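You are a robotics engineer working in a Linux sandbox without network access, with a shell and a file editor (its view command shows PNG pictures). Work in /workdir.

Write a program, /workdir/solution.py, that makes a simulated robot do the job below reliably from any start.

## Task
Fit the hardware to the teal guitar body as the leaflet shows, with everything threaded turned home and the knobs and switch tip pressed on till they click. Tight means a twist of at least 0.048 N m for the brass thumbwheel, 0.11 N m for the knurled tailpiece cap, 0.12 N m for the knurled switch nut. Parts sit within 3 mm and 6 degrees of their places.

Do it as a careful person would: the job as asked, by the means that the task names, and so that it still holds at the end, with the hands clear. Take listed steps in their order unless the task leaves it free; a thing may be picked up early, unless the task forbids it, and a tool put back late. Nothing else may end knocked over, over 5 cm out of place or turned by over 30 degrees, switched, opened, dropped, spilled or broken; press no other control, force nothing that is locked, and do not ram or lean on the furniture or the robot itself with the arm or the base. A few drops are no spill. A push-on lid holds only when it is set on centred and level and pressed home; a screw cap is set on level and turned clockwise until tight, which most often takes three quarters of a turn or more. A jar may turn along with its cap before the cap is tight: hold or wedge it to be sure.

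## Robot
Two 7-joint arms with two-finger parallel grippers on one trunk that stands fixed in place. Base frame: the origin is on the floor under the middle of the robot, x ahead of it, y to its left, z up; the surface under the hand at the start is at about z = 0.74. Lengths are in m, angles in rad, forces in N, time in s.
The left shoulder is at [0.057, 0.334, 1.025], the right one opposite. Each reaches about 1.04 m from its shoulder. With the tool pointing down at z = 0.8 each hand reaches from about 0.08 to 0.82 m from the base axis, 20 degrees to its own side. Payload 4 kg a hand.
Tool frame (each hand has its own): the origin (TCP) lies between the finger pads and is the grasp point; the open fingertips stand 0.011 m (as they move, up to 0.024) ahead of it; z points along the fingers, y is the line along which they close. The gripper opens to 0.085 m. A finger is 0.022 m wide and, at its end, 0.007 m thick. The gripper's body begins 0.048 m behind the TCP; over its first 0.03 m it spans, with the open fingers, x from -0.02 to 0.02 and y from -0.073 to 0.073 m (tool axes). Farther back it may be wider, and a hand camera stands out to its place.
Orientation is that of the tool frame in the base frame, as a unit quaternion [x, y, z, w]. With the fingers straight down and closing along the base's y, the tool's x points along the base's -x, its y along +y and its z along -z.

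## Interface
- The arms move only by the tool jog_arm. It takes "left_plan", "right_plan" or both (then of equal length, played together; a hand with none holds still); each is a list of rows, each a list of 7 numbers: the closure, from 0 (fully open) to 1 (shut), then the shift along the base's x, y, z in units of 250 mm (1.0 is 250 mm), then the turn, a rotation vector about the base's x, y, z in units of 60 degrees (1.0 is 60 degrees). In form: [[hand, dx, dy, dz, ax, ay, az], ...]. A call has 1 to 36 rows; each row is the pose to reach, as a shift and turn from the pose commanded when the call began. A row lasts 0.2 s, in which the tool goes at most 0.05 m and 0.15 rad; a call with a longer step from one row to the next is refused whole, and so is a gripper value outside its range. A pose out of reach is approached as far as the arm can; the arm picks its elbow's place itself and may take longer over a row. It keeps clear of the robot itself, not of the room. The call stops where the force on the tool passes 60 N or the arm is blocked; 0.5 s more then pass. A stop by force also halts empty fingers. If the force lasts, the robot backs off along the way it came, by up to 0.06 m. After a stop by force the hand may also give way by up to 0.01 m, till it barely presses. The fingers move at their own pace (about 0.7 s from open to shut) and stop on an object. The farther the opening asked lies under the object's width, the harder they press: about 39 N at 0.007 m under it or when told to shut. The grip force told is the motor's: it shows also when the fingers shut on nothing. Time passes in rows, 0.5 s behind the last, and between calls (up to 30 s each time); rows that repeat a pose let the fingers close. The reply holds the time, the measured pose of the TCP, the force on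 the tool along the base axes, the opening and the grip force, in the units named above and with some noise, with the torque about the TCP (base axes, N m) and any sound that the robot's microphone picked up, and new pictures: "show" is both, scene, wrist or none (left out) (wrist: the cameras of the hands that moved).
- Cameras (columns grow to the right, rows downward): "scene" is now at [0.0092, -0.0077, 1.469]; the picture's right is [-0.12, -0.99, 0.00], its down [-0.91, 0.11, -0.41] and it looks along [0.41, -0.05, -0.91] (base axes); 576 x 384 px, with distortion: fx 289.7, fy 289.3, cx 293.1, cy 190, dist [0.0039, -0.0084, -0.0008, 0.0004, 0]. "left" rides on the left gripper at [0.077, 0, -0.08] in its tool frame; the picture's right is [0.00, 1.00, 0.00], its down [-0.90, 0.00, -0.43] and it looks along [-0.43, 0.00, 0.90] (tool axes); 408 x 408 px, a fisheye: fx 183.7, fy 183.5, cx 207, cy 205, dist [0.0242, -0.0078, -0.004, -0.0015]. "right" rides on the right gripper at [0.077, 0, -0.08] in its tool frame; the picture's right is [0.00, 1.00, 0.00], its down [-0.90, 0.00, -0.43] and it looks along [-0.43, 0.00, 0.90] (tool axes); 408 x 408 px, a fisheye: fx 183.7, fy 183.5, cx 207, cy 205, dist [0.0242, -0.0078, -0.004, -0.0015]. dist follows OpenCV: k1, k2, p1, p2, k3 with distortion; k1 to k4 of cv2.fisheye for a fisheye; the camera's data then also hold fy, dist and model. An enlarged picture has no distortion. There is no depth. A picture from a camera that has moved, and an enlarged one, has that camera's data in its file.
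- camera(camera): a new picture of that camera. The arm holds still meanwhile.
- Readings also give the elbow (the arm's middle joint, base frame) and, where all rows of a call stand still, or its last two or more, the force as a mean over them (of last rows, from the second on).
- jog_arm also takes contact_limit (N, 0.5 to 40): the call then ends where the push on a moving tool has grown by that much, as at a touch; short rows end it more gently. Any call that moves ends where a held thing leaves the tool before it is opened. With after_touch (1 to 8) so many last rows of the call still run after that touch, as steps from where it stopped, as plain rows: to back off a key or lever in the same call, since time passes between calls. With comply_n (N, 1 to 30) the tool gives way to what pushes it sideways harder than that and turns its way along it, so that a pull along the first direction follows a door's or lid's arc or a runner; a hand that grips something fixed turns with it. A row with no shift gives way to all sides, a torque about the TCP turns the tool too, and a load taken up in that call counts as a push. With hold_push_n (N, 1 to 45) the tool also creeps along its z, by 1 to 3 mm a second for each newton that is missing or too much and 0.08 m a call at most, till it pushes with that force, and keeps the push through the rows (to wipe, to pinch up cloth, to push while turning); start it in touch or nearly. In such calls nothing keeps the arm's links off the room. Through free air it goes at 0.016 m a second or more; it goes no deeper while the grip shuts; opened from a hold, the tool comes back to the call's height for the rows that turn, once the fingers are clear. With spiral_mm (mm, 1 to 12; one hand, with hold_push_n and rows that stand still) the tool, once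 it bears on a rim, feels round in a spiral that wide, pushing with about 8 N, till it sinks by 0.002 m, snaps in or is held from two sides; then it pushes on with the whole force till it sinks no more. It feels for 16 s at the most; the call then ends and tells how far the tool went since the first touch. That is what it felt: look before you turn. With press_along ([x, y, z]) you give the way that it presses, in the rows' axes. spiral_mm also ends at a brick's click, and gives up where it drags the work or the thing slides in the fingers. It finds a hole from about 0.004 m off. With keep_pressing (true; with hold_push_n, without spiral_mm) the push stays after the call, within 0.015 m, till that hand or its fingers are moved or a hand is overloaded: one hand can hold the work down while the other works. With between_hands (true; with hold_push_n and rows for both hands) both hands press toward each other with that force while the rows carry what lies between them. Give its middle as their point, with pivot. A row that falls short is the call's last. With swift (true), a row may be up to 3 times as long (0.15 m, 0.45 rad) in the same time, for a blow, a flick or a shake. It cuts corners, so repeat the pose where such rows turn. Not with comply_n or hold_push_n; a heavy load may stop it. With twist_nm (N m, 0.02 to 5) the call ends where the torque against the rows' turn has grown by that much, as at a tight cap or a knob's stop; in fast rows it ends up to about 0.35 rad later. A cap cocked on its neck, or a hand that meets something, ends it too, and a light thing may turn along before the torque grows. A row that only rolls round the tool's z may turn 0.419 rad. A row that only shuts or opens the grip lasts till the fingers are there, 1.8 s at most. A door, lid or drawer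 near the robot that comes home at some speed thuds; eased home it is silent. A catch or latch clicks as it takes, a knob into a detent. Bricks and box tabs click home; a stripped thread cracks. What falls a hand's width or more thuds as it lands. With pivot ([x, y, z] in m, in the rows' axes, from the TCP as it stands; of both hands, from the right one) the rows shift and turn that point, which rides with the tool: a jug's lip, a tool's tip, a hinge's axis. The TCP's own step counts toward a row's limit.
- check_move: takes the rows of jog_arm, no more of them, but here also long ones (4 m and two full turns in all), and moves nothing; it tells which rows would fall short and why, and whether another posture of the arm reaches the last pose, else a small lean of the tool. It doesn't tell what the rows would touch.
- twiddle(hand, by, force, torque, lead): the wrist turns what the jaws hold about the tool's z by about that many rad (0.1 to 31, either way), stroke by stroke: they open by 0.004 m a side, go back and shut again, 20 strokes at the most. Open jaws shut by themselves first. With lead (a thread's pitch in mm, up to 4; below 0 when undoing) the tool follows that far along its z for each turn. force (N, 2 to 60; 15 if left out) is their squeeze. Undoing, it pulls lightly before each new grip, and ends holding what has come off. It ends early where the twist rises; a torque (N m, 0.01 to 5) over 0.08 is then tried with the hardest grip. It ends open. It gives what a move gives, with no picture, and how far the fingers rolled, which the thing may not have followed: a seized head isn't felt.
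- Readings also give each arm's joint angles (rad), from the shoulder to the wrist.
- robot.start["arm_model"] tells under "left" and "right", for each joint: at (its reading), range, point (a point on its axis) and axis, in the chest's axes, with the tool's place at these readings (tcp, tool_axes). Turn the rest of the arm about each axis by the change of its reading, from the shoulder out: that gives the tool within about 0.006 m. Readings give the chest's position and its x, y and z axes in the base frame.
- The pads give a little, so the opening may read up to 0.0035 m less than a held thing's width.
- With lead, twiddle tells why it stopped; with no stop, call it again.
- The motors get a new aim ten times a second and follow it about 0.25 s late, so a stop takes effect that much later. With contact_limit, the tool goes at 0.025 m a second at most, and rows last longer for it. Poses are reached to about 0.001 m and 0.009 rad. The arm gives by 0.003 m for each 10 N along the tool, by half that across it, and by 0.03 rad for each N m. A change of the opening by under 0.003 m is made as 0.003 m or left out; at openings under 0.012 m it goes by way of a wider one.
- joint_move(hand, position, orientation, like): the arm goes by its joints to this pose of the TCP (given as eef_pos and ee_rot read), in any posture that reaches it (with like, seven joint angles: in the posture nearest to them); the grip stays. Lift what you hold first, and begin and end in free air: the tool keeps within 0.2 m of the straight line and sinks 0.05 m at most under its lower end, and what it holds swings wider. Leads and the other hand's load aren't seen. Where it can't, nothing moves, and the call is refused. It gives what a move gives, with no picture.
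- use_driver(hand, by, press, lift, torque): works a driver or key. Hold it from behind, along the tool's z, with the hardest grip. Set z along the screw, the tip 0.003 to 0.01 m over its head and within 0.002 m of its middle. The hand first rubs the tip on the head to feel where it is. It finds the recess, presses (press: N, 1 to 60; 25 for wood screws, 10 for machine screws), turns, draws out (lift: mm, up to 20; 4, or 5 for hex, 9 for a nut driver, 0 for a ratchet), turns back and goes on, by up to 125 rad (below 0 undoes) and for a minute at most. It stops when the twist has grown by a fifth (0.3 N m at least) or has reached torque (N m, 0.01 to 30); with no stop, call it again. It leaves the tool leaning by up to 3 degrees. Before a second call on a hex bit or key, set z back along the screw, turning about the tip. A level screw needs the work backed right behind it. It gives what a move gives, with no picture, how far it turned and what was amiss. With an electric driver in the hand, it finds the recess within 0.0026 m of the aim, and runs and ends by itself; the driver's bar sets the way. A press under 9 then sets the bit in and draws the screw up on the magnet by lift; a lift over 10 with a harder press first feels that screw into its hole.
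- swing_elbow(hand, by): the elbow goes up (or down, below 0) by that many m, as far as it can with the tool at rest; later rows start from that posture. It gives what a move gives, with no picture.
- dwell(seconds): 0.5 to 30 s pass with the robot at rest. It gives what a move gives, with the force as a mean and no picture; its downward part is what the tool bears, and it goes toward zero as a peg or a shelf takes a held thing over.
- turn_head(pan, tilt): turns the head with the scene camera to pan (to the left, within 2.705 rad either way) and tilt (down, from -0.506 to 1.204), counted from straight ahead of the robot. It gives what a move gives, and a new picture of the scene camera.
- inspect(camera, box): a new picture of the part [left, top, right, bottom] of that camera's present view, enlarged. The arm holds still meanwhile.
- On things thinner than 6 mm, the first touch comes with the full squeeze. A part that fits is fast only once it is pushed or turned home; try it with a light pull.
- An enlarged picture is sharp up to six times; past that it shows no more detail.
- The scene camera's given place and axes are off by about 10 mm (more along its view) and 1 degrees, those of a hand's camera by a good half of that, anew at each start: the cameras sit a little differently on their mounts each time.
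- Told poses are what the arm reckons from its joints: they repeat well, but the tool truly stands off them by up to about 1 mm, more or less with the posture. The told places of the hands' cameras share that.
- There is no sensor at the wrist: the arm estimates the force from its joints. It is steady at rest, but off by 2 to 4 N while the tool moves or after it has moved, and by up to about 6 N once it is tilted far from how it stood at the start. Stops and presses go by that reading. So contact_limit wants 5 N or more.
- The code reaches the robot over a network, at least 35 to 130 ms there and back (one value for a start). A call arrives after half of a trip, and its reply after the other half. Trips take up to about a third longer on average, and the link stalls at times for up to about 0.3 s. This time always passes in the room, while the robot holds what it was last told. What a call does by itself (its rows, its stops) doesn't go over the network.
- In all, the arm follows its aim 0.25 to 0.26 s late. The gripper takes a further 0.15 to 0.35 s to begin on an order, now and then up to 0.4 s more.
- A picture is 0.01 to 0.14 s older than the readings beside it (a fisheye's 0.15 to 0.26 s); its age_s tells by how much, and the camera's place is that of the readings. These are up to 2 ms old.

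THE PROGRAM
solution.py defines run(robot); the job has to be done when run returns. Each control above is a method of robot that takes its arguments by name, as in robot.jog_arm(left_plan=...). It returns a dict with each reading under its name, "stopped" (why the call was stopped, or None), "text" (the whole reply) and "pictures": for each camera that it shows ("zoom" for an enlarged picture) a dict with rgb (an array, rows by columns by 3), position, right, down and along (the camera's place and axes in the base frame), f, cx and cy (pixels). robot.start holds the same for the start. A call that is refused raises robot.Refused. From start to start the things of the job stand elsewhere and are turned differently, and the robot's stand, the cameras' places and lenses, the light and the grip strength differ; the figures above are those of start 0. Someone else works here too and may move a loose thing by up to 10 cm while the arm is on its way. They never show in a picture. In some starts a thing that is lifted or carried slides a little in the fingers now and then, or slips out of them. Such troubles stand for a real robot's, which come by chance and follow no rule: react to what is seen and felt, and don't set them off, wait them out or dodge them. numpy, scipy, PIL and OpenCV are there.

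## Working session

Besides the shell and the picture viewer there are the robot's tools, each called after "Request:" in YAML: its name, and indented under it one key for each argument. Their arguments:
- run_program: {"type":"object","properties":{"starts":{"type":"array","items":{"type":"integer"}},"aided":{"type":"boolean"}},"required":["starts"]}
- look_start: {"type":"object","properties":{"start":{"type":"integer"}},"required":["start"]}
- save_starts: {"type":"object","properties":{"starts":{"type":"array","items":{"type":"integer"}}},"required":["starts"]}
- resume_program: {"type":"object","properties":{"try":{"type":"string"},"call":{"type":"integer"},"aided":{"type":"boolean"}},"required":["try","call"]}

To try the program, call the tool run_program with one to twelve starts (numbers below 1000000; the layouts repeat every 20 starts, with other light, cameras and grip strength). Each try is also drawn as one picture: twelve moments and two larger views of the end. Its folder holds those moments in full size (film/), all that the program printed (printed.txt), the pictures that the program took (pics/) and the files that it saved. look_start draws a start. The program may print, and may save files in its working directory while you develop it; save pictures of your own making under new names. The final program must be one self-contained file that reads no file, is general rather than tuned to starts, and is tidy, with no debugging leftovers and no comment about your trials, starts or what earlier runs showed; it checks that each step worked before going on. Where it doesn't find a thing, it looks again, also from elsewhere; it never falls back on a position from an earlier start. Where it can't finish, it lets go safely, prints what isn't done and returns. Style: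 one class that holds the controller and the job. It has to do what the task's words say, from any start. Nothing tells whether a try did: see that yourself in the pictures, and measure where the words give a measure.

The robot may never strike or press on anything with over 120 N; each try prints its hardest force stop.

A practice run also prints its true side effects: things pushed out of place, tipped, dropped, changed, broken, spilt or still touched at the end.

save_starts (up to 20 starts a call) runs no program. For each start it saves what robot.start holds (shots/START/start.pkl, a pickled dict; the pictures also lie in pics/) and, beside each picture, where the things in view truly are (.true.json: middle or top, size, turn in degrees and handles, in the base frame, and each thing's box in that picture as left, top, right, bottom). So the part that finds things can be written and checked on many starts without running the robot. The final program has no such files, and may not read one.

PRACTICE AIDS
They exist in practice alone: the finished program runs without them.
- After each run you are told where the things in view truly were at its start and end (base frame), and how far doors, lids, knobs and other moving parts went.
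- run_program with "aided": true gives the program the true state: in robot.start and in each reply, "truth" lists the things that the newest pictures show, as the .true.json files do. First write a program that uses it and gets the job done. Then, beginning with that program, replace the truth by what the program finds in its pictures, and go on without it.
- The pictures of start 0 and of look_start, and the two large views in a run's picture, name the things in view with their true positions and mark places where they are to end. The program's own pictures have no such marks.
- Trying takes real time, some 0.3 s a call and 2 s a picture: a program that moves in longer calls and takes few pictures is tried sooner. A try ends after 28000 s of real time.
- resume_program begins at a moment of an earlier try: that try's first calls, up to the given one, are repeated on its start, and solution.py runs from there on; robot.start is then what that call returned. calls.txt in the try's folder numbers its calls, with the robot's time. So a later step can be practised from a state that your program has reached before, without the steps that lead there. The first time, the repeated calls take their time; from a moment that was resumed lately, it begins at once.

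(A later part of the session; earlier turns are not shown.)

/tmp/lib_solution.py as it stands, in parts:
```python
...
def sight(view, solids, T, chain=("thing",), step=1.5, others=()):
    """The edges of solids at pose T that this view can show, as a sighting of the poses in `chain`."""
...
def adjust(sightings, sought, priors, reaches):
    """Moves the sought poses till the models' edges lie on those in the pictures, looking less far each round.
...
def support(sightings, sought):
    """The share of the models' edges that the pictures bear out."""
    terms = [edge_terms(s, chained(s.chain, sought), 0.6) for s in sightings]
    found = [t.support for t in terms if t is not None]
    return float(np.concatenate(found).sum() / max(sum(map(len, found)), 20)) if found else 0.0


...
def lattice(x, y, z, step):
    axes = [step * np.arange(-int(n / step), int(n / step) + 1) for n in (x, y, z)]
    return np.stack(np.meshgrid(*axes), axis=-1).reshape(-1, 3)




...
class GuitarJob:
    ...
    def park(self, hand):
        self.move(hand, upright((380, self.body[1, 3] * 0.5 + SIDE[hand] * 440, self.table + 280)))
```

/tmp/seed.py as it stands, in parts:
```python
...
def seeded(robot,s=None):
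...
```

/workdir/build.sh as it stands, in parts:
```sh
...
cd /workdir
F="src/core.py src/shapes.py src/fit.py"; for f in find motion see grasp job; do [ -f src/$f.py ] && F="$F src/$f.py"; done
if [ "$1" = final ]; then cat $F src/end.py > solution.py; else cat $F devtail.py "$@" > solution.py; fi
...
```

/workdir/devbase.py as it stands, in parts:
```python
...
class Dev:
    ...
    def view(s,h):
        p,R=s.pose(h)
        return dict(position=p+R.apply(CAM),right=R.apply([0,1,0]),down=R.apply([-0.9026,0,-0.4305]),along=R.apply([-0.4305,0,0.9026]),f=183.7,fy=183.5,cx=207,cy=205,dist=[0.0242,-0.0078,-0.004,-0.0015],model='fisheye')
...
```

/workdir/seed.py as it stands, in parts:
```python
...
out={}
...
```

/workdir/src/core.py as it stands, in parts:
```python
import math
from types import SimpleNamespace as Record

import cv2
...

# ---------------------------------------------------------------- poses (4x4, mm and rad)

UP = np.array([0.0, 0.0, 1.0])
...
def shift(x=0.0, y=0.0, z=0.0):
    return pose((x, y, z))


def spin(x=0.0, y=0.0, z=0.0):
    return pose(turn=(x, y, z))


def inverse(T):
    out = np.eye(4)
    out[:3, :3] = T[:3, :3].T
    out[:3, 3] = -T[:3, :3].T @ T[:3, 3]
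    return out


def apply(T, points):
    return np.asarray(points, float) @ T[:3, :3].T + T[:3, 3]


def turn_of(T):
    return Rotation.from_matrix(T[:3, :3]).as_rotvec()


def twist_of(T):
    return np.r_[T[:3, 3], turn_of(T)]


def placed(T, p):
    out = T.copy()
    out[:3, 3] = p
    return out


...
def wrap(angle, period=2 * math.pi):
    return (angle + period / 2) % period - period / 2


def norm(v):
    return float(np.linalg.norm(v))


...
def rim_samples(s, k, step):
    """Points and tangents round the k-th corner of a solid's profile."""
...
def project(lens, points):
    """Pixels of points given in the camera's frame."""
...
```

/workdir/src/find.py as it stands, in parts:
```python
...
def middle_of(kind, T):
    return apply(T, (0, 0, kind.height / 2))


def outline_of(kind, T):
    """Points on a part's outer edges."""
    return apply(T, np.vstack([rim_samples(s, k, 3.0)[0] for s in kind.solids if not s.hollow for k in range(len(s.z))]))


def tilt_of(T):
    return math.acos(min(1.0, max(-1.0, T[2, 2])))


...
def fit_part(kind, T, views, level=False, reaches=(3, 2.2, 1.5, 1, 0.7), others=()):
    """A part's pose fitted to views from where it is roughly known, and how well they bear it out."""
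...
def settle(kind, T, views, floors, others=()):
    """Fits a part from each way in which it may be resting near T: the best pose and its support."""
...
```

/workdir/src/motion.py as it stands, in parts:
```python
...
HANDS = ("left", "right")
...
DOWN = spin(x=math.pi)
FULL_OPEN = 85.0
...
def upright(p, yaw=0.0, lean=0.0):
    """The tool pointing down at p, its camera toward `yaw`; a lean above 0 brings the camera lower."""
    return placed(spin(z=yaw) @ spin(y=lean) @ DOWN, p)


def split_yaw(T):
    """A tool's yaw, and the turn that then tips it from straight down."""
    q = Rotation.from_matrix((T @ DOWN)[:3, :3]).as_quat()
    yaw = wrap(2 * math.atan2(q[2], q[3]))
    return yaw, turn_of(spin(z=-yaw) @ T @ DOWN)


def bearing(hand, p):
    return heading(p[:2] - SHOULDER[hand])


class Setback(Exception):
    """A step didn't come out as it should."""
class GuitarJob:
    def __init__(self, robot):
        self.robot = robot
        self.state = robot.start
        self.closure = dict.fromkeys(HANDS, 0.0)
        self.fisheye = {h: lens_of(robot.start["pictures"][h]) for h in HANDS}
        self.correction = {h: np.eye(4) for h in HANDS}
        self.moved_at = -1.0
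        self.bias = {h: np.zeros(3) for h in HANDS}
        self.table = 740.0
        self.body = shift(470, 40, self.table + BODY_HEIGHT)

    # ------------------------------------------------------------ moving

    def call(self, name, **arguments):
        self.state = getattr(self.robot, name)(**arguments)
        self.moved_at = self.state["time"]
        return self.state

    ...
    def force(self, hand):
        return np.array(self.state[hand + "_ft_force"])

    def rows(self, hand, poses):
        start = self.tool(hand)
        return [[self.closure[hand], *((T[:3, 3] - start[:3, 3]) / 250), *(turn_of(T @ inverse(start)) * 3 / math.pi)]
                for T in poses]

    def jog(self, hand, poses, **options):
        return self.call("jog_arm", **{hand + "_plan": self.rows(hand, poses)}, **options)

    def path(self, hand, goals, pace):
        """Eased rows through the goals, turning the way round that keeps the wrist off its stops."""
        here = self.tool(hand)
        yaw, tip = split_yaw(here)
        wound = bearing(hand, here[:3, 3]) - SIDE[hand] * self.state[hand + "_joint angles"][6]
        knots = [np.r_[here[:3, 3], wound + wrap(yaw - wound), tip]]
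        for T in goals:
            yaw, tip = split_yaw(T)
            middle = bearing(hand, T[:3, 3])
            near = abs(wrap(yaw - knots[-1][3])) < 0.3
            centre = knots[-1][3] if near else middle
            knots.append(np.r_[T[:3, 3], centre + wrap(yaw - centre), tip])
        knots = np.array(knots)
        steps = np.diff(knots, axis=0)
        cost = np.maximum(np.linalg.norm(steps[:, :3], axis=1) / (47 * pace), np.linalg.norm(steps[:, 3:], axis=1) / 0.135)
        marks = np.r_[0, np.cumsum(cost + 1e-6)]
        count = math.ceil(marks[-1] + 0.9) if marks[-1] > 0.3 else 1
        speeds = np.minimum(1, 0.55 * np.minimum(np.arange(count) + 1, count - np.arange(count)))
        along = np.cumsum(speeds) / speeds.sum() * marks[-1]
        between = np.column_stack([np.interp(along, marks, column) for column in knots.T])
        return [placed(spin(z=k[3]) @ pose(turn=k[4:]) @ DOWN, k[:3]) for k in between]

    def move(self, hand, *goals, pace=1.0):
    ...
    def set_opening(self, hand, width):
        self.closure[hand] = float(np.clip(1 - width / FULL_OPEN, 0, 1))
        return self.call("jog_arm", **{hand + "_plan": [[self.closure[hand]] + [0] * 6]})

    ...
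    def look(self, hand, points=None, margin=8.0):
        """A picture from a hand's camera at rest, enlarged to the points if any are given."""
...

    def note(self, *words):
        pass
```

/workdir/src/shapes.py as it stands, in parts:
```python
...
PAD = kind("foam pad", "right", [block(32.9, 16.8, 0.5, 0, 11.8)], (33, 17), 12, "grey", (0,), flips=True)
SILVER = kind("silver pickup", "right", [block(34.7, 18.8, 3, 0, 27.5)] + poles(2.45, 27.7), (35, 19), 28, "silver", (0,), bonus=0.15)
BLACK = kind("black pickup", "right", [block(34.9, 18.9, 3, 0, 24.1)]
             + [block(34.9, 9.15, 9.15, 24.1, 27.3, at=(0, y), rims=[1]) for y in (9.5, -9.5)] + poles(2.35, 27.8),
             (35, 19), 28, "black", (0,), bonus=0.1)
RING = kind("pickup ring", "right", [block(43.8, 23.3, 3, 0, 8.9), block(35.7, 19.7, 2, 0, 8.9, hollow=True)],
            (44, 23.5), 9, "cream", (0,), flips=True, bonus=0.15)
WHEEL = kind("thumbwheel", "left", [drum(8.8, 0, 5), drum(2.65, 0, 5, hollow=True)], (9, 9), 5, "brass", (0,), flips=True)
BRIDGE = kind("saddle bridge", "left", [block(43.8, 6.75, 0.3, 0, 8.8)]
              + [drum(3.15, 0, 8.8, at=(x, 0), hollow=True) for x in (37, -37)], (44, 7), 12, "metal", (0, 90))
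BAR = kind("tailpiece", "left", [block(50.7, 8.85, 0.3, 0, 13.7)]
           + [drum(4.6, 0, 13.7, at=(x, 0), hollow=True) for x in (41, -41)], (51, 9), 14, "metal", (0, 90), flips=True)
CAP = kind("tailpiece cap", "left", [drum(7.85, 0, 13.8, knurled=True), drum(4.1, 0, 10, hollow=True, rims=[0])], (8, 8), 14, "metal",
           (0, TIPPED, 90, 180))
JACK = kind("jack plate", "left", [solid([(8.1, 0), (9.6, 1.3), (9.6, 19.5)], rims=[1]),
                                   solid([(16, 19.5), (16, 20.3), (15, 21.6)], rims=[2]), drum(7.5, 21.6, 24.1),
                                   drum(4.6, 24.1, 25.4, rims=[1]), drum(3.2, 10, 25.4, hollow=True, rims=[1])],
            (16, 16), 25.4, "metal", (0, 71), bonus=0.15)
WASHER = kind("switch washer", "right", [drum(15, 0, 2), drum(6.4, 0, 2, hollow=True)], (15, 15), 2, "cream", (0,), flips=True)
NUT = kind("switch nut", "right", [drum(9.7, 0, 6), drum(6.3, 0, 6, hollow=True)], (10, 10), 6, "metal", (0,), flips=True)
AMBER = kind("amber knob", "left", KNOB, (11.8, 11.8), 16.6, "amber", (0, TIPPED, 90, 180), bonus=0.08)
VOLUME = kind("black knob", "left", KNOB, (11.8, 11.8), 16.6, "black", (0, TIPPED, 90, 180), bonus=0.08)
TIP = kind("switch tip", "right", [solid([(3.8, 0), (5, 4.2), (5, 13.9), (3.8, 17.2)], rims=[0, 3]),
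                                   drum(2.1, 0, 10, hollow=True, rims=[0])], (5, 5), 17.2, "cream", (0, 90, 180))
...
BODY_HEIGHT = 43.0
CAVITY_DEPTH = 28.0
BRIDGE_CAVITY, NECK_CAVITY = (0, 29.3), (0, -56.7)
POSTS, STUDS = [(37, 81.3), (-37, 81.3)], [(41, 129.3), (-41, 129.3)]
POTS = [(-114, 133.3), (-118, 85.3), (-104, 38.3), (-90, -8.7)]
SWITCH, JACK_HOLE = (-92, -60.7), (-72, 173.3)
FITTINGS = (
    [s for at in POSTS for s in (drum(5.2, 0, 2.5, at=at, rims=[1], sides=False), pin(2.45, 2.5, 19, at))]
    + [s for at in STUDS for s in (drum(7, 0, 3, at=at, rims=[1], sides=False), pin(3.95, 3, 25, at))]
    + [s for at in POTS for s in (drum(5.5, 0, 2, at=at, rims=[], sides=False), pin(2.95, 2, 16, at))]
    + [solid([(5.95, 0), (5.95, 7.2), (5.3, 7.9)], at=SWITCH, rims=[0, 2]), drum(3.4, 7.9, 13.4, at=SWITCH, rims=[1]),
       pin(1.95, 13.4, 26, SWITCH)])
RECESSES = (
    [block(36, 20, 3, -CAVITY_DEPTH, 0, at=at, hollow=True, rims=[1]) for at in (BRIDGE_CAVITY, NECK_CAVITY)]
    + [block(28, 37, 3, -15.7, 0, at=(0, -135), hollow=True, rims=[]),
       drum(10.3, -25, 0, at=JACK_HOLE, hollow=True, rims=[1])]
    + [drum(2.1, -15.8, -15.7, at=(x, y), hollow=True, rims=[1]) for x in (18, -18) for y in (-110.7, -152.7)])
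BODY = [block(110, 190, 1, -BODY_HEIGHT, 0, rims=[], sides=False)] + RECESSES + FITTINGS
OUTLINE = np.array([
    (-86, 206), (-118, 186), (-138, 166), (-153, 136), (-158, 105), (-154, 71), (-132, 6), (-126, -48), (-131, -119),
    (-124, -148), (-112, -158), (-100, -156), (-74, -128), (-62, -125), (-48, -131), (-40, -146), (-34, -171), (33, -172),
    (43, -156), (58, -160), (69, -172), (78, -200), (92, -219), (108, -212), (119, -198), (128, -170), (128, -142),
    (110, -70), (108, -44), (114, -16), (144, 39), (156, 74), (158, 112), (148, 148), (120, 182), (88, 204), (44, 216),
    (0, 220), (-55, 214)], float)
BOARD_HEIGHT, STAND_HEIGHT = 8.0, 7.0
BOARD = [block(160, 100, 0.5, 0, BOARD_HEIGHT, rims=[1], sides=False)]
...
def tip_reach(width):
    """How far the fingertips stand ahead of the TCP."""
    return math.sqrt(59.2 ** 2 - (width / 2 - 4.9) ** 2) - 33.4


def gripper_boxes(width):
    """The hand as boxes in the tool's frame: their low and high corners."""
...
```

Request:
run_program:
  starts: [1]

```text
start 1: the program ran to its end; ended at 155 s after 98 calls; force stops 0; side effects: none; picture: runs/013_start1/film.png
truly, at the start (base frame, m): teal guitar body middle [0.465, 0.142, 0.774], turned -89.0 degrees; grey foam pad middle [0.405, -0.158, 0.754], turned 0.0 degrees; silver neck pickup middle [0.49, -0.158, 0.762], turned 0.0 degrees; cream pickup ring middle [0.578, -0.155, 0.752], turned 0.0 degrees; grey foam pad middle [0.343, -0.309, 0.754], turned 110.0 degrees; black bridge pickup middle [0.49, -0.262, 0.762], turned 0.0 degrees; cream pickup ring middle [0.577, -0.279, 0.752], turned 35.0 degrees; saddle bridge middle [0.505, 0.51, 0.754], turned 0.0 degrees; tailpiece bar middle [0.607, 0.487, 0.755], turned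 177.0 degrees; round jack plate middle [0.683, 0.432, 0.753], turned 134.0 degrees; cream switch washer middle [0.335, -0.14, 0.756], turned -180.0 degrees; brass thumbwheel middle [0.43, 0.555, 0.757], turned 180.0 degrees; knurled tailpiece cap middle [0.405, 0.447, 0.755], turned -144.0 degrees; brass thumbwheel middle [0.43, 0.505, 0.757], turned -180.0 degrees; knurled tailpiece cap middle [0.48, 0.438, 0.755], turned 177.0 degrees; black volume knob middle [0.396, 0.577, 0.756], turned -2.0 degrees
truly, at the end (base frame, m): teal guitar body middle [0.465, 0.142, 0.774], turned -89.0 degrees; grey foam pad middle [0.405, -0.158, 0.754], turned 0.0 degrees; silver neck pickup middle [0.49, -0.158, 0.762], turned 0.0 degrees; cream pickup ring middle [0.578, -0.155, 0.752], turned 0.0 degrees; grey foam pad middle [0.343, -0.309, 0.754], turned 110.0 degrees; black bridge pickup middle [0.49, -0.262, 0.762], turned 0.0 degrees; cream pickup ring middle [0.577, -0.279, 0.752], turned 35.0 degrees; saddle bridge middle [0.505, 0.51, 0.754], turned 0.0 degrees; tailpiece bar middle [0.607, 0.487, 0.755], turned 177.0 degrees; round jack plate middle [0.683, 0.432, 0.753], turned 134.0 degrees; cream switch washer middle [0.335, -0.14, 0.756], turned -180.0 degrees; brass thumbwheel middle [0.43, 0.555, 0.757], turned 180.0 degrees; knurled tailpiece cap middle [0.405, 0.447, 0.755], turned -144.0 degrees; brass thumbwheel middle [0.43, 0.505, 0.757], turned -180.0 degrees; knurled tailpiece cap middle [0.48, 0.438, 0.755], turned 177.0 degrees; black volume knob middle [0.396, 0.577, 0.756], turned -2.0 degrees
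```

```bash
cd /workdir; cat runs/013_start1/log.txt; head -c 1500 runs/013_start1/calls.txt; cat runs/013_start1/printed.txt | tail -5
```

```text
[12s] body [465.99 143.63 783.1 ] 740.10
[16s] bias [ 0.48 -0.3  -0.07]
[26s] touch left w 9.90 step 0.50 z 808.23 808.23 f [-0.6  0.3  0.2] [-0.6  0.5  0.9] [-0.2  0.1  0.3] stopped in row 19 (left hand): the force on the tool changed by as much as was asked; the commanded pose now lies on the row's line, as far along as the tool got tip z 782.43
[26s] time: 24.4
left_eef_pos: [0.5544, 0.1858, 0.8083]
left_ee_rot: [1.0, 0.0, 0.0, -0.001]
left_ft_force: [-0.6, 0.5, 0.9]
left_torque: [0.02, 0.03, -0.05]
left_width: 0.0099
left_grasp_force: 0.0
left_joint angles: [0.284, 0.749, 0.005, 1.576, -0.002, 0.819, -0.279]
left_elbow: [0.3361, 0.255, 1.3331]
right_eef_pos: [0.3797, -0.368, 1.02]
right_ee_rot: [1.0, -0.002, 0.0, 0.001]
right_ft_force: [-0.9, 0.0, -1.5]
right_torque: [0.04, -0.1, 0.08]
right_width: 0.0851
right_grasp_force: 0.1
right_joint angles: [0.202, 0.063, 0.347, 1.885, -0.023, 1.196, 0.148]
right_elbow: [0.0891, -0.33, 1.4451]
left joints allow a turn about the tool's z of: [4.189, -3.491]
chest position: [0.0001, -0.0001, 1.025]
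chest axes: [[1.0, 0.0, 0.0], [0.0, 1.0, 0.0], [0.0, 0.0, 1.0]]
stopped in row 19 (left hand): the force on the tool changed by as much as was asked; the commanded pose now lies on the row's line, as far along as the tool got
[27s]   deeper 808.23 [-0.7  0.3  2.8]
[28s]   deeper 808.23 [-1.4  0.5  4.5]
[30s]   deeper 808.13 [-1.9  0.7  6.5]
[31s]   deeper 808.13 [-2.5  1.   8.2]
[32s]   up 808.13 [-1.9  0.8  6.4]
[34s]   up 808.23 [-1.4  0.5  4.7]
[35s]   up 808.23 [-0.7  0.4  3. ]
[37s]   up 808.23 [-0.1  0.2  0.4]
[38s]   up 809.43 [-0.1  0.3  0.2]
[39s]   up 810.43 [-0.7  0.3  0.1]
[41s]   up 811.33 [-0.7  0.1  0.1]
[42s]   up 812.33 [-1.1  0.   0.4]
[50s] touch left w 18.00 step 1.00 z 808.03 808.03 f [-0.2 -0.6  1.4] [-0.6 -0.2  1.3] [-0.2 -0.4  0.8] stopped in row 11 (left hand): the force on the tool changed by as much as was asked; the commanded pose now lies on the row's line, as far along as the tool got tip z 782.37
[56s] touch left w 18.00 step 2.00 z 808.33 808.33 f [-1.2 -0.8  0.8] [-1.4 -0.5  1.8] [-1.1 -0.9  1.1] stopped in row 6 (left hand): the force on the tool changed by as much as was asked; the commanded pose now lies on the row's line, as far along as the tool got tip z 782.67
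[66s] touch left w 38.10 step 0.50 z 806.63 806.63 f [-1.7 -0.4  0.5] [-2.2  0.4  1.5] [-2.   0.2  0.7] stopped in row 19 (left hand): the force on the tool changed by as much as was asked; the commanded pose now lies on the row's line, as far along as the tool got tip z 782.54
[77s] touch left w 70.00 step 0.50 z 800.33 800.33 f [-1.2 -0.1  0.7] [-0.7  0.4  0.4] [-0.6  0.3  0.1] stopped in row 20 (left hand): the force on the tool changed by as much as was asked; the commanded pose now lies on the row's line, as far along as the tool got tip z 782.75
[87s] bias [ 0.03  0.55 -0.1 ]
[97s] touch right w 9.20 step 0.50 z 808.40 808.40 f [-0.1 -1.9  0.9] [ 0.2 -0.8  1.8] [ 0.3 -0.8  1.2] stopped in row 22 (right hand): the force on the tool changed by as much as was asked; the commanded pose now lies on the row's line, as far along as the tool got tip z 782.60
[97s] time: 95.8
left_eef_pos: [0.3798, 0.5116, 1.0202]
left_ee_rot: [1.0, -0.001, 0.0, 0.002]
left_ft_force: [0.1, -0.2, 0.4]
left_torque: [-0.01, -0.08, -0.11]
left_width: 0.07
left_grasp_force: 0.2
left_joint angles: [-0.379, 0.173, 0.169, 1.754, -0.033, 1.218, 0.56]
left_elbow: [0.126, 0.3619, 1.4389]
right_eef_pos: [0.5549, 0.1857, 0.8085]
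right_ee_rot: [1.0, -0.001, -0.002, 0.001]
right_ft_force: [0.2, -0.8, 1.8]
right_torque: [-0.04, 0.01, 0.11]
right_width: 0.0092
right_grasp_force: 0.1
right_joint angles: [0.881, 1.283, 0.466, 0.393, -0.449, 1.51, -0.709]
right_elbow: [0.3219, -0.0221, 1.1411]
right joints allow a turn about the tool's z of: [2.443, -3.84]
chest position: [0.0001, -0.0001, 1.025]
chest axes: [[1.0, 0.0, 0.0], [0.0, 1.0, 0.0], [0.0, 0.0, 1.0]]
stopped in row 22 (right hand): the force on the tool changed by as much as was asked; the commanded pose now lies on the row's line, as far along as the tool got
[98s]   deeper 808.40 [ 0.  -1.1  3.1]
[100s]   deeper 808.30 [-0.5 -1.7  4.4]
[101s]   deeper 808.30 [-1.  -2.3  5.7]
[102s]   deeper 808.30 [-1.3 -2.6  6.9]
[104s]   up 808.30 [-0.9 -2.2  5.7]
[105s]   up 808.30 [-0.4 -1.8  4.5]
[106s]   up 808.30 [ 0.1 -1.2  3.4]
[108s]   up 808.40 [ 0.7 -0.7  1.2]
[109s]   up 809.70 [ 0.7 -0.7  0.1]
[111s]   up 810.50 [ 0.5 -0.3 -0.5]
[112s]   up 811.60 [ 0.6  0.  -1.1]
[113s]   up 812.60 [ 0.2 -0.1 -1.4]
[121s] touch right w 18.50 step 1.00 z 808.30 808.30 f [-0.1 -0.8 -0.8] [ 1.2 -0.2  1. ] [ 1.6 -0.1  0.6] stopped in row 10 (right hand): the force on the tool changed by as much as was asked; the commanded pose now lies on the row's line, as far along as the tool got tip z 782.66
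[128s] touch right w 18.50 step 2.00 z 808.20 808.20 f [-0.5 -0.7 -0.3] [-0.4 -1.4  2.7] [-0.2 -1.4  2.1] stopped in row 6 (right hand): the force on the tool changed by as much as was asked; the commanded pose now lies on the row's line, as far along as the tool got tip z 782.56
[138s] touch right w 38.50 step 0.50 z 806.80 806.80 f [ 1.2 -0.1 -0.3] [-0.2  0.5  1.4] [0.3 0.8 0.5] stopped in row 19 (right hand): the force on the tool changed by as much as was asked; the commanded pose now lies on the row's line, as far along as the tool got tip z 782.77
[148s] touch right w 70.40 step 0.50 z 800.10 800.20 f [-1.  -0.5  0.5] [-1.1 -1.4  1.5] [-1.1 -1.4  1.1] stopped in row 19 (right hand): the force on the tool changed by as much as was asked; the commanded pose now lies on the row's line, as far along as the tool got tip z 782.75
[155s] ['stopped', 'text', 'time', 'left_eef_pos', 'left_ee_rot', 'left_ft_force', 'left_torque', 'left_width', 'left_grasp_force', 'left_joint angles', 'left_elbow', 'right_eef_pos', 'right_ee_rot', 'right_ft_force', 'right_torque', 'right_width', 'right_grasp_force', 'right_joint angles', 'right_elbow', "right joints allow a turn about the tool's z of", 'chest position', 'chest axes', 'pictures']
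1 4.8 s jog_arm
2 6.1 s jog_arm
3 10.9 s jog_arm
4 12.3 s jog_arm
5 14.9 s jog_arm
6 15.9 s dwell
7 16.0 s camera
8 17.8 s jog_arm
9 18.9 s jog_arm
10 20.1 s dwell
11 24.4 s jog_arm
12 25.6 s dwell
13 27.0 s jog_arm
14 28.4 s jog_arm
15 29.7 s jog_arm
16 31.1 s jog_arm
17 32.5 s jog_arm
18 33.8 s jog_arm
19 35.2 s jog_arm
20 36.6 s jog_arm
21 37.9 s jog_arm
22 39.3 s jog_arm
23 40.7 s jog_arm
24 42.1 s jog_arm
25 43.0 s jog_arm
26 44.0 s jog_arm
27 44.8 s jog_arm
28 45.9 s dwell
29 48.7 s jog_arm
30 49.8 s dwell
31 50.8 s jog_arm
32 51.6 s jog_arm
33 52.4 s jog_arm
34 53.5 s dwell
35 55.4 s jog_arm
36 56.5 s dwell
37 57.5 s jog_arm
38 58.6 s jog_arm
39 59.6 s jog_arm
40 60.8 s dwell
41 65.2 s jog_arm
42 66.4 s dwell
43 67.4 s jog_arm
44 68.8 s jog_arm
45 69.7 s jog_arm
46 70.9 s dwell
47 75.5 s jog_arm
48 76.7 s dwell
49 77.7 s jog_arm
50 78.8 s jog_arm
51 81.5 s jog_arm
52 85.5 s jog_arm
53 86.6 s dwell
54 86.6 s camera
55 88.4 s jog_arm
56 89.6 s jog_arm
57 90.8 s dwell
58 95.8 s jog_arm
59 96.9 s dwell
60 98.3 s jog_arm
61 99.7 s jog_arm
62 101.0 s jog_arm
63 102.4 s jog_arm
64 103.8 s jog_arm
65 105.1 s jog_arm
66 106.5 s jog_arm
67 107.9 s jog_arm
68 109.2 s jog_arm
69 110.6 s jog_arm
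70 112.0 s jog_arm
71 113.3 s jog_arm
72 114.3 s jog_arm
73 115.5 s jog_arm
74 116.3 s jog_arm
75 117.4 s dwell
76 120.1 s jog_arm
77 121.2 s dwell
78 122.2 s jog_arm
79 123.0 s jog_arm
80 123.9 s jog_arm
81 125.0 s dwell
82 126.7 s jog_arm
83 127.9 s dwell
84 128.9 s jog_arm
85 130.2 s jog
```

```bash
cd /workdir; ls -la runs/013_start1 runs/013_start1/pics runs/012_start2/pics | head -40; cat runs/012_start2/pics/$(ls runs/012_start2/pics | grep json | sed -n 5p); du -sh runs; df -h . | tail -1
```

```text
runs/012_start2/pics:
total 5304
drwxr-xr-x 2 agent agent   4096 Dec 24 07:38 .
drwxr-xr-x 4 agent agent   4096 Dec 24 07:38 ..
-rw-r--r-- 1 agent agent    273 Jan  1  1970 000_left.json
-rw-r--r-- 1 agent agent 268106 Jan  1  1970 000_left.png
-rw-r--r-- 1 agent agent    265 Jan  1  1970 000_right.json
-rw-r--r-- 1 agent agent 212187 Jan  1  1970 000_right.png
-rw-r--r-- 1 agent agent    279 Jan  1  1970 000_scene.json
-rw-r--r-- 1 agent agent 372989 Jan  1  1970 000_scene.png
-rw-r--r-- 1 agent agent    198 Jan  1  1970 009_zoom.json
-rw-r--r-- 1 agent agent 245604 Jan  1  1970 009_zoom.png
-rw-r--r-- 1 agent agent    200 Jan  1  1970 013_zoom.json
-rw-r--r-- 1 agent agent 246918 Jan  1  1970 013_zoom.png
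-rw-r--r-- 1 agent agent    200 Jan  1  1970 016_zoom.json
-rw-r--r-- 1 agent agent 247128 Jan  1  1970 016_zoom.png
-rw-r--r-- 1 agent agent    199 Jan  1  1970 020_zoom.json
-rw-r--r-- 1 agent agent 241162 Jan  1  1970 020_zoom.png
-rw-r--r-- 1 agent agent    198 Jan  1  1970 023_zoom.json
-rw-r--r-- 1 agent agent 242324 Jan  1  1970 023_zoom.png
-rw-r--r-- 1 agent agent    199 Jan  1  1970 028_zoom.json
-rw-r--r-- 1 agent agent 237700 Jan  1  1970 028_zoom.png
-rw-r--r-- 1 agent agent    197 Jan  1  1970 031_zoom.json
-rw-r--r-- 1 agent agent 237592 Jan  1  1970 031_zoom.png
-rw-r--r-- 1 agent agent    198 Jan  1  1970 035_zoom.json
-rw-r--r-- 1 agent agent 238258 Jan  1  1970 035_zoom.png
-rw-r--r-- 1 agent agent    198 Jan  1  1970 038_zoom.json
-rw-r--r-- 1 agent agent 238980 Jan  1  1970 038_zoom.png
-rw-r--r-- 1 agent agent    199 Jan  1  1970 042_zoom.json
-rw-r--r-- 1 agent agent 237660 Jan  1  1970 042_zoom.png
-rw-r--r-- 1 agent agent    196 Jan  1  1970 046_zoom.json
-rw-r--r-- 1 agent agent 239472 Jan  1  1970 046_zoom.png
-rw-r--r-- 1 agent agent    195 Jan  1  1970 050_zoom.json
-rw-r--r-- 1 agent agent 238323 Jan  1  1970 050_zoom.png
-rw-r--r-- 1 agent agent    200 Jan  1  1970 053_zoom.json
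-rw-r--r-- 1 agent agent 241582 Jan  1  1970 053_zoom.png
-rw-r--r-- 1 agent agent    197 Jan  1  1970 057_zoom.json
-rw-r--r-- 1 agent agent 239819 Jan  1  1970 057_zoom.png
-rw-r--r-- 1 agent agent    197 Jan  1  1970 060_zoom.json
-rw-r--r-- 1 agent agent 240430 Jan  1  1970 060_zoom.png
{"position": [0.6867, 0.2534, 0.9097], "right": [-0.0011, -1.0, -0.0013], "down": [-0.9017, 0.0005, 0.4323], "along": [-0.4323, 0.0017, -0.9017], "f": 1073.7, "cx": 227.9, "cy": 197.7, "age_s": 0.187}998M	runs
/dev/vda        252G  2.5G   79G   3% /
```

```bash
cd /workdir; python3 - <<'E'
p='src/shapes.py'; s=open(p).read()
s=s.replace('''    return math.sqrt(59.2 ** 2 - (width / 2 - 4.9) ** 2) - 33.4''','''    return math.sqrt(59.2 ** 2 - (width / 2 - 4.9) ** 2) - 33.4''')
s+='''

def gripper_skin(width):
    """Points all over the hand and its camera, in the tool's frame."""
    points = []
    for low, high in [*gripper_boxes(width), CAMERA_BOX]:
        counts = np.ceil(np.subtract(high, low) / (4 if high[2] > -10 else 9)).astype(int) + 1
        grid = np.stack(np.meshgrid(*map(np.linspace, low, high, counts)), axis=-1).reshape(-1, 3)
        points.append(grid[((grid == low) | (grid == high)).any(axis=1)])
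    return np.vstack(points)


CAMERA_BOX = (30, -25, -130), (105, 25, -68)

# How high above a part's foot the fingertips take it, and how wide it is there.
GRIPS = {PAD.name: (5, 33.6), SILVER.name: (18.5, 37.6), BLACK.name: (18, 37.8), RING.name: (1.5, 46.6), WHEEL.name: (0, 17.6),
         BRIDGE.name: (1.5, 13.5), BAR.name: (2, 17.7), CAP.name: (2, 15.7), JACK.name: (18.3, 32), WASHER.name: (-1, 30),
         NUT.name: (0.7, 19.4), AMBER.name: (3, 23.5), VOLUME.name: (3, 23.5), TIP.name: (4, 10)}


def seat(kind, at, z, entry, finish="lay", twist=0.0):
    """A part's place on the body, the height at which it meets its post or recess, and how it is made fast."""
    return Record(kind=kind, pose=shift(*at, z), entry=entry, finish=finish, twist=twist, part=None)


def leaflet_steps():
    return ([seat(PAD, at, -CAVITY_DEPTH, 0) for at in (BRIDGE_CAVITY, NECK_CAVITY)]
            + [seat(BLACK, BRIDGE_CAVITY, -16, 0), seat(SILVER, NECK_CAVITY, -16, 0)]
            + [seat(RING, at, 0, 12) for at in (BRIDGE_CAVITY, NECK_CAVITY)]
            + [seat(WHEEL, at, 2.5, 19, "screw", 0.048) for at in POSTS]
            + [seat(BAR, (0, STUDS[0][1]), 3, 25), seat(BRIDGE, (0, POSTS[0][1]), 7.5, 19)]
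            + [seat(CAP, at, 16.7, 25, "screw", 0.11) for at in STUDS]
            + [seat(JACK, JACK_HOLE, -19.5, 0), seat(WASHER, SWITCH, 0, 8), seat(NUT, SWITCH, 2, 8, "screw", 0.12)]
            + [seat(kind, at, 4, 16, "press") for kind, at in zip((AMBER, AMBER, VOLUME, VOLUME), POTS)]
            + [seat(TIP, SWITCH, 16, 26, "press")])
'''
open(p,'w').write(s)

p='src/motion.py'; s=open(p).read()
s=s.replace('''        self.table = 740.0
''','''        self.aim = dict.fromkeys(HANDS)
        self.table = 740.0
''')
s=s.replace('''        self.body = shift(470, 40, self.table + BODY_HEIGHT)
''','''        self.body = shift(470, 40, self.table + BODY_HEIGHT)
        self.boards, self.fixtures, self.parts = [], [], []
        self.seats = leaflet_steps()
''')
s=s.replace('''    def rows(self, hand, poses):
        start = self.tool(hand)
        return [[self.closure[hand], *((T[:3, 3] - start[:3, 3]) / 250), *(turn_of(T @ inverse(start)) * 3 / math.pi)]
                for T in poses]

    def jog(self, hand, poses, **options):
        return self.call("jog_arm", **{hand + "_plan": self.rows(hand, poses)}, **options)
''','''    def aimed(self, hand):
        """The pose last commanded. In touch with something the tool stands off it; in free air it doesn't."""
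        return self.tool(hand) if self.aim[hand] is None else self.aim[hand]

    def jog(self, hand, poses, **options):
        start = self.aimed(hand)
        rows = [[self.closure[hand], *((T[:3, 3] - start[:3, 3]) / 250), *(turn_of(T @ inverse(start)) * 3 / math.pi)]
                for T in poses]
        self.aim[hand] = None
        return self.call("jog_arm", **{hand + "_plan": rows}, **options)

    def feel(self, hand, goal, step=2.5, limit=6.0):
        """Goes straight toward a pose, slowly, till something pushes back. Tells how far short the tool stays."""
        start = self.aimed(hand)
        way, turn = goal[:3, 3] - start[:3, 3], turn_of(goal @ inverse(start))
        count = min(max(math.ceil(norm(way) / step), math.ceil(norm(turn) / 0.03), 1), 36)
        poses = [placed(pose(turn=turn * t) @ start, start[:3, 3] + way * t) for t in (np.arange(count) + 1) / count]
        if self.jog(hand, poses, contact_limit=limit)["stopped"]:
            share = (self.tool(hand)[:3, 3] - start[:3, 3]) @ way / max(way @ way, 1e-6)
            self.aim[hand] = placed(pose(turn=turn * share) @ start, start[:3, 3] + way * share)
        else:
            self.aim[hand] = goal
        return float((goal[:3, 3] - self.tool(hand)[:3, 3]) @ way / max(norm(way), 1e-6))
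''')
s=s.replace('''        here = self.tool(hand)
        yaw, tip = split_yaw(here)''','''        here = self.aimed(hand)
        yaw, tip = split_yaw(here)''')
s=s.replace('''            here = self.tool(hand)
            count = next(''','''            here = self.aimed(hand)
            count = next(''')
open(p,'w').write(s)
E
cat > src/grasp.py <<'E'

    # ------------------------------------------------------------ keeping clear

    def prisms(self, skip):
        """What stands on the bench: outlines, their heights, and the extra berth that each is given."""
        found = [prism(apply(T, rim_samples(BOARD[0], 1, 40)[0])) for T in self.boards] + self.fixtures
        found.append((apply(self.body, np.c_[OUTLINE, 0 * OUTLINE[:, 0]])[:, :2], self.body[2, 3], 3.0))
        found += [prism(apply(self.body, rim_samples(s, 1, 4)[0] * (1, 1, 0) + UP * s.z[-1]), 2.0) for s in FITTINGS]
        return found + [prism(outline_of(part.kind, part.pose)) for part in self.parts if part not in skip]

    def headroom(self, clouds, margin, skip=()):
        """How high each cloud of points stands over whatever is on the bench within `margin` of it."""
        spots = np.vstack(clouds)[:, :2]
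        low = spots.min(axis=0)
        relief = np.full(np.ceil(spots.max(axis=0) - low).astype(int) + 1, self.table, np.float32)
        for outline, top, berth in sorted(self.prisms(skip), key=lambda entry: entry[1]):
            corners = [np.int32((outline - low)[:, ::-1] * 8)]
            cv2.fillPoly(relief, corners, float(top), shift=3)
            cv2.polylines(relief, corners, True, float(top), max(int(2 * (margin + berth)), 1), shift=3)
        return np.array([(cloud[:, 2] - relief[tuple(np.round(cloud[:, :2] - low).astype(int).T)]).min() for cloud in clouds])

    def bulk(self, hand):
        """Points on a hand and on what it holds, in the tool's frame."""
        skin, held = gripper_skin(self.opening(hand)), self.held[hand]
        return skin if held is None else np.vstack([skin, outline_of(held.kind, held.in_hand)])

    def opening(self, hand):
        return self.width(hand) if self.held[hand] else FULL_OPEN * (1 - self.closure[hand])

    def raised(self, hand, T, room, margin=8.0):
        """T, or as far above it as gives the hand and its load that much room below."""
        return shift(z=max(room - self.headroom([apply(T, self.bulk(hand))], margin, [self.held[hand]])[0], 0)) @ T

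    def travel(self, hand, goal):
        """Goes up, across and down to a pose, over all that stands on the way."""
        here, bulk = self.aimed(hand), self.bulk(hand)
        floor = max(here[2, 3], goal[2, 3])
        ends = [placed(T, (*T[:2, 3], floor)) for T in (here, goal)]
        clouds = [apply(T, bulk[::3]) for T in ends + self.path(hand, ends, 0.4)[::2] if abs(T[2, 3] - floor) < 1]
        far = norm(goal[:2, 3] - here[:2, 3]) > 130 or norm(turn_of(goal @ inverse(here))) > 0.2
        rise = max((30 if far else 12) - self.headroom(clouds, 20 if far else 8, [self.held[hand]]).min(), 0)
        self.move(hand, *(shift(z=rise) @ T for T in ends), goal)

    def choose(self, hand, options, skip):
        """The cheapest of some poses of the tool in which the hand fits among the things, open as wide as each says."""
        skins = {w: gripper_skin(w) for option in options for w in option.widths}
        clouds = [np.vstack([apply(option.tool, skins[w]) for w in option.widths]) for option in options]
        cramp = np.full(len(options), np.inf)
        for margin, cost in ((0.5, 6), (1.5, 3), (3, 1), (6, 0)):
            cramp[self.headroom(clouds, margin, skip) > -0.3] = cost
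        wound = np.array([abs(wrap(split_yaw(o.tool)[0] - bearing(hand, o.tool[:3, 3]))) for o in options])
        costs = cramp + [option.cost for option in options] + 0.3 * wound + 8 * np.maximum(wound - 2.0, 0)
        return options[costs.argmin()] if np.isfinite(costs.min()) else None

    # ------------------------------------------------------------ picking up

    def views_round(self, hand, points, yaw, margin=8.0):
        """Enlarged views of some points from two places, the tool pointing down with that yaw."""
        middle, views = (points.min(axis=0) + points.max(axis=0)) / 2, []
        for offset in ((-105, 50, 110), (-65, -50, 110)):
            self.travel(hand, self.raised(hand, upright(middle + apply(spin(z=yaw), offset), yaw), 15))
            views.append(self.look(hand, points, margin))
        return views

    def plan_grasp(self, hand, part):
        kind, (height, span) = part.kind, GRIPS[part.kind.name]
        ways = ([(a, span, 0, 0.0) for a in np.arange(24) * math.pi / 12] if kind.round else
                [(a, span, x, abs(x) / 8) for a in (0, math.pi) for x in (0, 8, -8, 16, -16)]
                + [(a, 2 * kind.half[0] - 0.4, 0, 2.5) for a in (math.pi / 2, -math.pi / 2) if kind.half[0] < 36])
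        options = []
        for angle, width, along, cost in ways:
            for higher in (0, 1, 2.5, 4, 6):
                if height + higher < kind.height - 2.4:
                    tool = part.pose @ shift(along, 0, height + higher + tip_reach(width)) @ spin(z=angle) @ DOWN
                    aslant = 12 * abs(tool[2, 1]) * kind.round + 2 * max(-tool[2, 0], 0)
                    options += [Record(tool=tool, widths=(width + 2 * gap, width), cost=cost + aslant + 0.6 * higher + more)
                                for gap, more in ((5, 0), (2.2, 1.5))]
        grasp = self.choose(hand, options, [part])
        if grasp is None:
            raise Setback(f"there is no room for the fingers at the {kind.name}")
        return grasp

    def examine(self, hand, part, yaw):
        """Looks at a loose part closely and brings its pose up to date."""
        kind = part.kind
        views = self.views_round(hand, outline_of(kind, part.pose), yaw, 10)
        pose, fit = settle(kind, part.pose, views, self.floors(kind))
        self.note("examined", kind.name, middle_of(kind, pose), middle_of(kind, pose) - middle_of(kind, part.pose), "tilt", math.degrees(tilt_of(pose)), "fit", fit)
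        self.show("examine", views, [(kind.solids, pose)])
        if fit < 0.4:
            raise Setback(f"the {kind.name} isn't where it was seen")
        part.pose = pose
        return views

    def floors(self, kind):
        return [self.table + z for z in [0, BOARD_HEIGHT] + [BOARD_HEIGHT + STAND_HEIGHT] * (kind.height < 7)]

    def pick(self, hand, part):
        kind = part.kind
        grasp = self.plan_grasp(hand, part)
        self.closure[hand] = 1 - grasp.widths[0] / FULL_OPEN
        views = self.examine(hand, part, split_yaw(grasp.tool)[0])
        grasp = self.plan_grasp(hand, part)
        self.closure[hand] = 1 - grasp.widths[0] / FULL_OPEN
        self.travel(hand, self.raised(hand, shift(z=kind.height - GRIPS[kind.name][0] + 8) @ grasp.tool, 5, 3))
        views.append(self.look(hand, outline_of(kind, part.pose), 10))
        pose, fit = fit_part(kind, part.pose, views, tilt_of(part.pose) < 0.01, (1.5, 1.2, 1, 0.7, 0.5))
        last = support([sight(views[-1], kind.solids, pose)], {"thing": pose})
        self.note("hover", middle_of(kind, pose) - middle_of(kind, part.pose), "fit", fit, last, "yaw", split_yaw(grasp.tool)[0], "cost", grasp.cost, grasp.widths)
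        self.show("hover", views, [(kind.solids, pose)])
        if last < 0.3:
            raise Setback(f"the {kind.name} has moved")
        goal, part.pose = pose @ inverse(part.pose) @ grasp.tool, pose
        short = self.feel(hand, goal, 4)
        self.note("down", short, twist_of(inverse(goal) @ self.tool(hand)) * [1, 1, 1, 57, 57, 57])
        if short > 2:
            raise Setback(f"the fingers met something above the {kind.name}")
        before = self.tool(hand)
        self.set_opening(hand, grasp.widths[1] - (4 if kind is PAD else 8))
        self.note("gripped", self.width(hand), self.state[hand + "_grasp_force"], twist_of(inverse(before) @ self.tool(hand)) * [1, 1, 1, 57, 57, 57], self.force(hand))
        part.in_hand = between_pads(kind, inverse(self.tool(hand)) @ part.pose)
        self.held[hand] = part
        self.move(hand, shift(z=20) @ goal, pace=0.3)
        self.note("lifted", self.width(hand), self.state[hand + "_grasp_force"])

    # ------------------------------------------------------------ setting in place

    def plan_entry(self, hand, seat):
        """The turn about its place with which the held part leaves the hand most room."""
        part, width = self.held[hand], self.width(hand)
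        options = []
        for angle in np.arange(0, 2 * math.pi, math.pi / 12 if part.kind.round else math.pi):
            tool = self.body @ seat.pose @ spin(z=angle) @ inverse(part.in_hand)
            above = max(self.body[2, 3] + 0.5 - apply(tool, gripper_skin(width))[:, 2].min(), 0)
            options.append(Record(tool=shift(z=above) @ tool, widths=(width + 8, width), angle=angle, cost=0, above=above))
        return self.choose(hand, options, [part] + [s.part for s in self.seats if s.part and (s.pose[:2, 3] == seat.pose[:2, 3]).all()]) or options[0]

    def fit_body(self, views, spot, radius, others=()):
        """The body's pose as the features round one spot on it give it, and how well the views bear it out."""
        centre = self.body @ shift(*spot[:2])
        link, found = inverse(centre) @ self.body, {"body": centre}
        for reaches in ((2.5, 2, 1.5), (1, 0.7, 0.5)):
            seen = [sight(view, BODY, found["body"] @ link, ("body", link), 1.0, others) for view in views]
            for s in seen:
                near = np.linalg.norm(s.points[:, :2] - spot[:2], axis=1) < radius
                s.points, s.tangents = s.points[near], s.tangents[near]
            found = adjust(seen, found, {"body": (centre, [3, 3, 1, 1e-5, 1e-5, 0.01])}, reaches)
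        return found["body"] @ link, support(seen, found)

    def fit_held(self, hand, view, loose=1.0):
        """The held part's pose in the hand as one view gives it, and how well that bears it out."""
        part = self.held[hand]
        centre = shift(*middle_of(part.kind, part.in_hand))
        link, found = inverse(centre) @ part.in_hand, {"held": centre}
        spread = np.array([1, 0.3, 0.3, 0.003, 0.02, 1e-4 if part.kind.round else 0.005]) * loose
        for reaches in ((2, 1.5), (1, 0.7, 0.5)):
            seen = [sight(view, part.kind.solids, view.tool @ found["held"] @ link, (view.tool, "held", link), 1.0)]
            found = adjust(seen, found, {"held": (centre, spread)}, reaches)
        return found["held"] @ link, support(seen, found)

    def fitted(self):
        return [(seat.kind.solids, seat.part.pose) for seat in self.seats if seat.part]

    def line_up(self, hand, seat):
        """Brings the held part just over its place. Gives the tool's pose with the part home."""
        part, kind, spot = self.held[hand], seat.kind, seat.pose[:3, 3]
        entry = self.plan_entry(hand, seat)
        region = apply(self.body @ shift(*spot[:2]), lattice(kind.half[0] + 3, kind.half[1] + 3, 0, 2) [::7])
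        region = np.vstack([region, region + UP * seat.entry])
        views = self.views_round(hand, region, split_yaw(entry.tool)[0], 8)
        body, fit = self.fit_body(views, spot, 60, self.fitted())
        self.note("target", apply(body, spot) - apply(self.body, spot), math.degrees(turn_of(body @ inverse(self.body))[2]), "fit", fit, "yaw", split_yaw(entry.tool)[0])
        self.body = body
        top = max([seat.entry] + [s.z[-1] for s in FITTINGS if norm(s.at - spot[:2]) < 3])
        home = self.body @ seat.pose @ spin(z=entry.angle)
        self.travel(hand, shift(z=top + 8 - spot[2]) @ home @ inverse(part.in_hand))
        views.append(self.look(hand, np.vstack([region, outline_of(kind, self.tool(hand) @ part.in_hand)]), 8))
        in_hand, held_fit = self.fit_held(hand, views[-1])
        self.note("in hand", middle_of(kind, part.in_hand), middle_of(kind, in_hand) - middle_of(kind, part.in_hand), np.degrees(turn_of(in_hand @ inverse(part.in_hand))), "fit", held_fit, "w", self.width(hand))
        part.in_hand = in_hand
        carried = [(kind.solids, views[-1].tool @ in_hand)]
        body, fit = self.fit_body(views, spot, 60, self.fitted() + carried)
        self.note("target", apply(body, spot) - apply(self.body, spot), "fit", fit)
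        self.body = body
        self.show("target", views, [(BODY, body)] + carried)
        return self.body @ seat.pose @ spin(z=entry.angle) @ inverse(part.in_hand), entry.above
E
python3 - <<'E'
p='/workdir/src/find.py'; s=open(p).read()
s+='''

def prism(points, berth=0.0):
    return cv2.convexHull(np.float32(points[:, :2]))[:, 0], points[:, 2].max(), berth


def between_pads(kind, T):
    """A part's pose in the tool's frame once the pads have squared and centred it."""
    middle, axes = middle_of(kind, T) * (1, 0, 1), T[:3, :3]
    if kind.round:
        turn = np.cross(axes[:, 2], axes[:, 2] * (1, 0, 1))
    else:
        face = axes[:, np.abs(axes[1]).argmax()]
        turn = np.cross(face, (0, np.sign(face[1]), 0))
    return placed(pose(turn=turn) @ T, middle) @ shift(z=-kind.height / 2)


'''
open(p,'w').write(s)
p='/workdir/src/motion.py'; s=open(p).read()
s=s.replace("self.aim = dict.fromkeys(HANDS)","self.aim, self.held = dict.fromkeys(HANDS), dict.fromkeys(HANDS)")
s=s.replace('''    def note(self, *words):
        pass
''','''    def note(self, *words):
        pass

    def show(self, *things):
        pass
''')
open(p,'w').write(s)
p='/workdir/src/core.py'; s=open(p).read()
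s=s.replace("from types import SimpleNamespace as Record\n","").replace('''# ---------------------------------------------------------------- poses (4x4''','''
class Record:
    def __init__(self, **fields):
        vars(self).update(fields)


# ---------------------------------------------------------------- poses (4x4''')
open(p,'w').write(s)
E
cat > devtail.py <<'E'


import pickle, time
np.set_printoptions(precision=2, suppress=True, linewidth=220)
LOG = open('log.txt', 'w'); T0 = time.time(); SHOWN = []
def pack(v): return {k: (vars(x) if k == 'lens' else x) for k, x in vars(v).items() if k not in ('image', 'field')}
def _note(self, *words):
    text = ' '.join(f'{w:.2f}' if isinstance(w, float) else str(w) for w in words)
    print(f"[{self.state['time']:.0f}s {time.time() - T0:.0f}r]", text, file=LOG, flush=True)
def _show(self, tag, views, items):
    ims = []
    for v in views:
        im = np.ascontiguousarray(cv2.resize(v.rgb[:, :, ::-1], (408, 408)))
        for sol, T in items:
            for u in project(v.lens, apply(inverse(v.camera) @ T, sight(v, sol, T, step=2.0).points)) * 408 / np.array(v.lens.size):
                if abs(u).max() < 1e4: cv2.circle(im, (int(u[0] * 8), int(u[1] * 8)), 4, (255, 0, 255), -1, cv2.LINE_AA, 3)
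        ims.append(im)
    name = f"{len(SHOWN):03d}_{tag}"; SHOWN.append(name)
    cv2.imwrite(name + '.jpg', np.hstack(ims), [1, 88])
    pickle.dump(dict(views=[{**pack(v), 'rgb': cv2.imencode('.jpg', v.rgb, [1, 97, cv2.IMWRITE_JPEG_SAMPLING_FACTOR, cv2.IMWRITE_JPEG_SAMPLING_FACTOR_444])[1]} for v in views], poses=[T for _, T in items]), open(name + '.pkl', 'wb'))
    self.note('  ->', name)
GuitarJob.note, GuitarJob.show = _note, _show
E
cat > exp5.py <<'E'
def short(r): return [l for l in r['text'].split('\n') if not any(k in l for k in ('eef_pos','ee_rot','joint','elbow','chest','time:'))]
def mine(j,hand): return 'z %.2f'%j.tool(hand)[2,3], j.force(hand), np.array(j.state[hand+'_torque']), 'w %.1f'%j.width(hand), j.state[hand+'_grasp_force']
def extra(r): return r['text'].split('chest axes')[1].split('\n')[1:]
def one(j,seat):
    kind=seat.kind; hand=kind.hand
    part=min([p for p in j.parts if p.kind is kind and not any(s.part is p for s in j.seats)],key=lambda p:tilt_of(p.pose))
    j.note('=====',kind.name); j.pick(hand,part)
    home,above=j.line_up(hand,seat); z=lambda: j.tool(hand)[2,3]-home[2,3]+seat.pose[2,3]
    j.feel(hand,shift(z=seat.entry+3-seat.pose[2,3])@home,4)
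    j.note('over entry',z(),twist_of(inverse(j.aimed(hand))@j.tool(hand))*[1,1,1,57,57,57],mine(j,hand))
    j.feel(hand,shift(z=above-3)@home,1.0)
    j.note('lowered: foot at',z(),'wanted',seat.pose[2,3]+above,twist_of(inverse(j.aimed(hand))@j.tool(hand))*[1,1,1,57,57,57],mine(j,hand),extra(j.state))
    if seat.finish=='screw':
        for k in range(4):
            r=j.call('twiddle',hand=hand,by=12.0,force=15,torque=seat.twist*1.4,lead=1.0); j.aim[hand]=None
            j.note('twiddle',z(),'yaw',split_yaw(j.tool(hand))[0],mine(j,hand),extra(r),r['stopped'])
            v=j.look(hand,apply(j.body@seat.pose,(0,0,8)),22); j.show('twiddle',[v],[])
            if r['stopped']: break
    if seat.finish=='press':
        for f in (8,16,26):
            r=j.jog(hand,[j.aimed(hand)]*8,hold_push_n=f); j.note('press',f,z(),mine(j,hand),extra(r))
    j.set_opening(hand,min(j.width(hand)+8,GRIPS[kind.name][1]+10)); j.held[hand]=None; seat.part=part
    part.pose=home@part.in_hand
    j.move(hand,shift(z=35)@j.aimed(hand),pace=0.3)
    views=j.views_round(hand,outline_of(kind,part.pose),split_yaw(home)[0],10)
    others=[([BODY[0]]+RECESSES,j.body)]+[(s.kind.solids,s.part.pose) for s in j.seats if s.part and s is not seat]
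    T,fit=fit_part(kind,part.pose,views,others=others)
    j.note('ended at',twist_of(inverse(j.body@seat.pose)@T)*[1,1,1,57,57,57],'fit',fit); j.show('end',views,[(kind.solids,T)])
def run(robot):
    j=seeded(robot); j.park('right'); j.park('left')
    j.fixtures=[prism(j.body[:3,3]+np.array([(x,y,z-43) for x in (195+z*0.55,360) for y in (-220,220)]),10) for z in (30,70,110,160,257)]
    order={1:[0,2,4,6,8],0:[12,13,14,19],16:[15,17,7,9]}[j.s]; last=None
    for n in order:
        hand=j.seats[n].kind.hand
        if last and last!=hand: j.move(last,shift(z=100)@j.aimed(last)); j.park(last)
        last=hand
        try: one(j,j.seats[n])
        except Setback as e:
            j.note('SETBACK',e); j.set_opening(hand,j.width(hand)+8); j.held[hand]=None; j.move(hand,shift(z=80)@j.aimed(hand))
E
./build.sh /tmp/seed.py exp5.py
```

```text
(no output)
```

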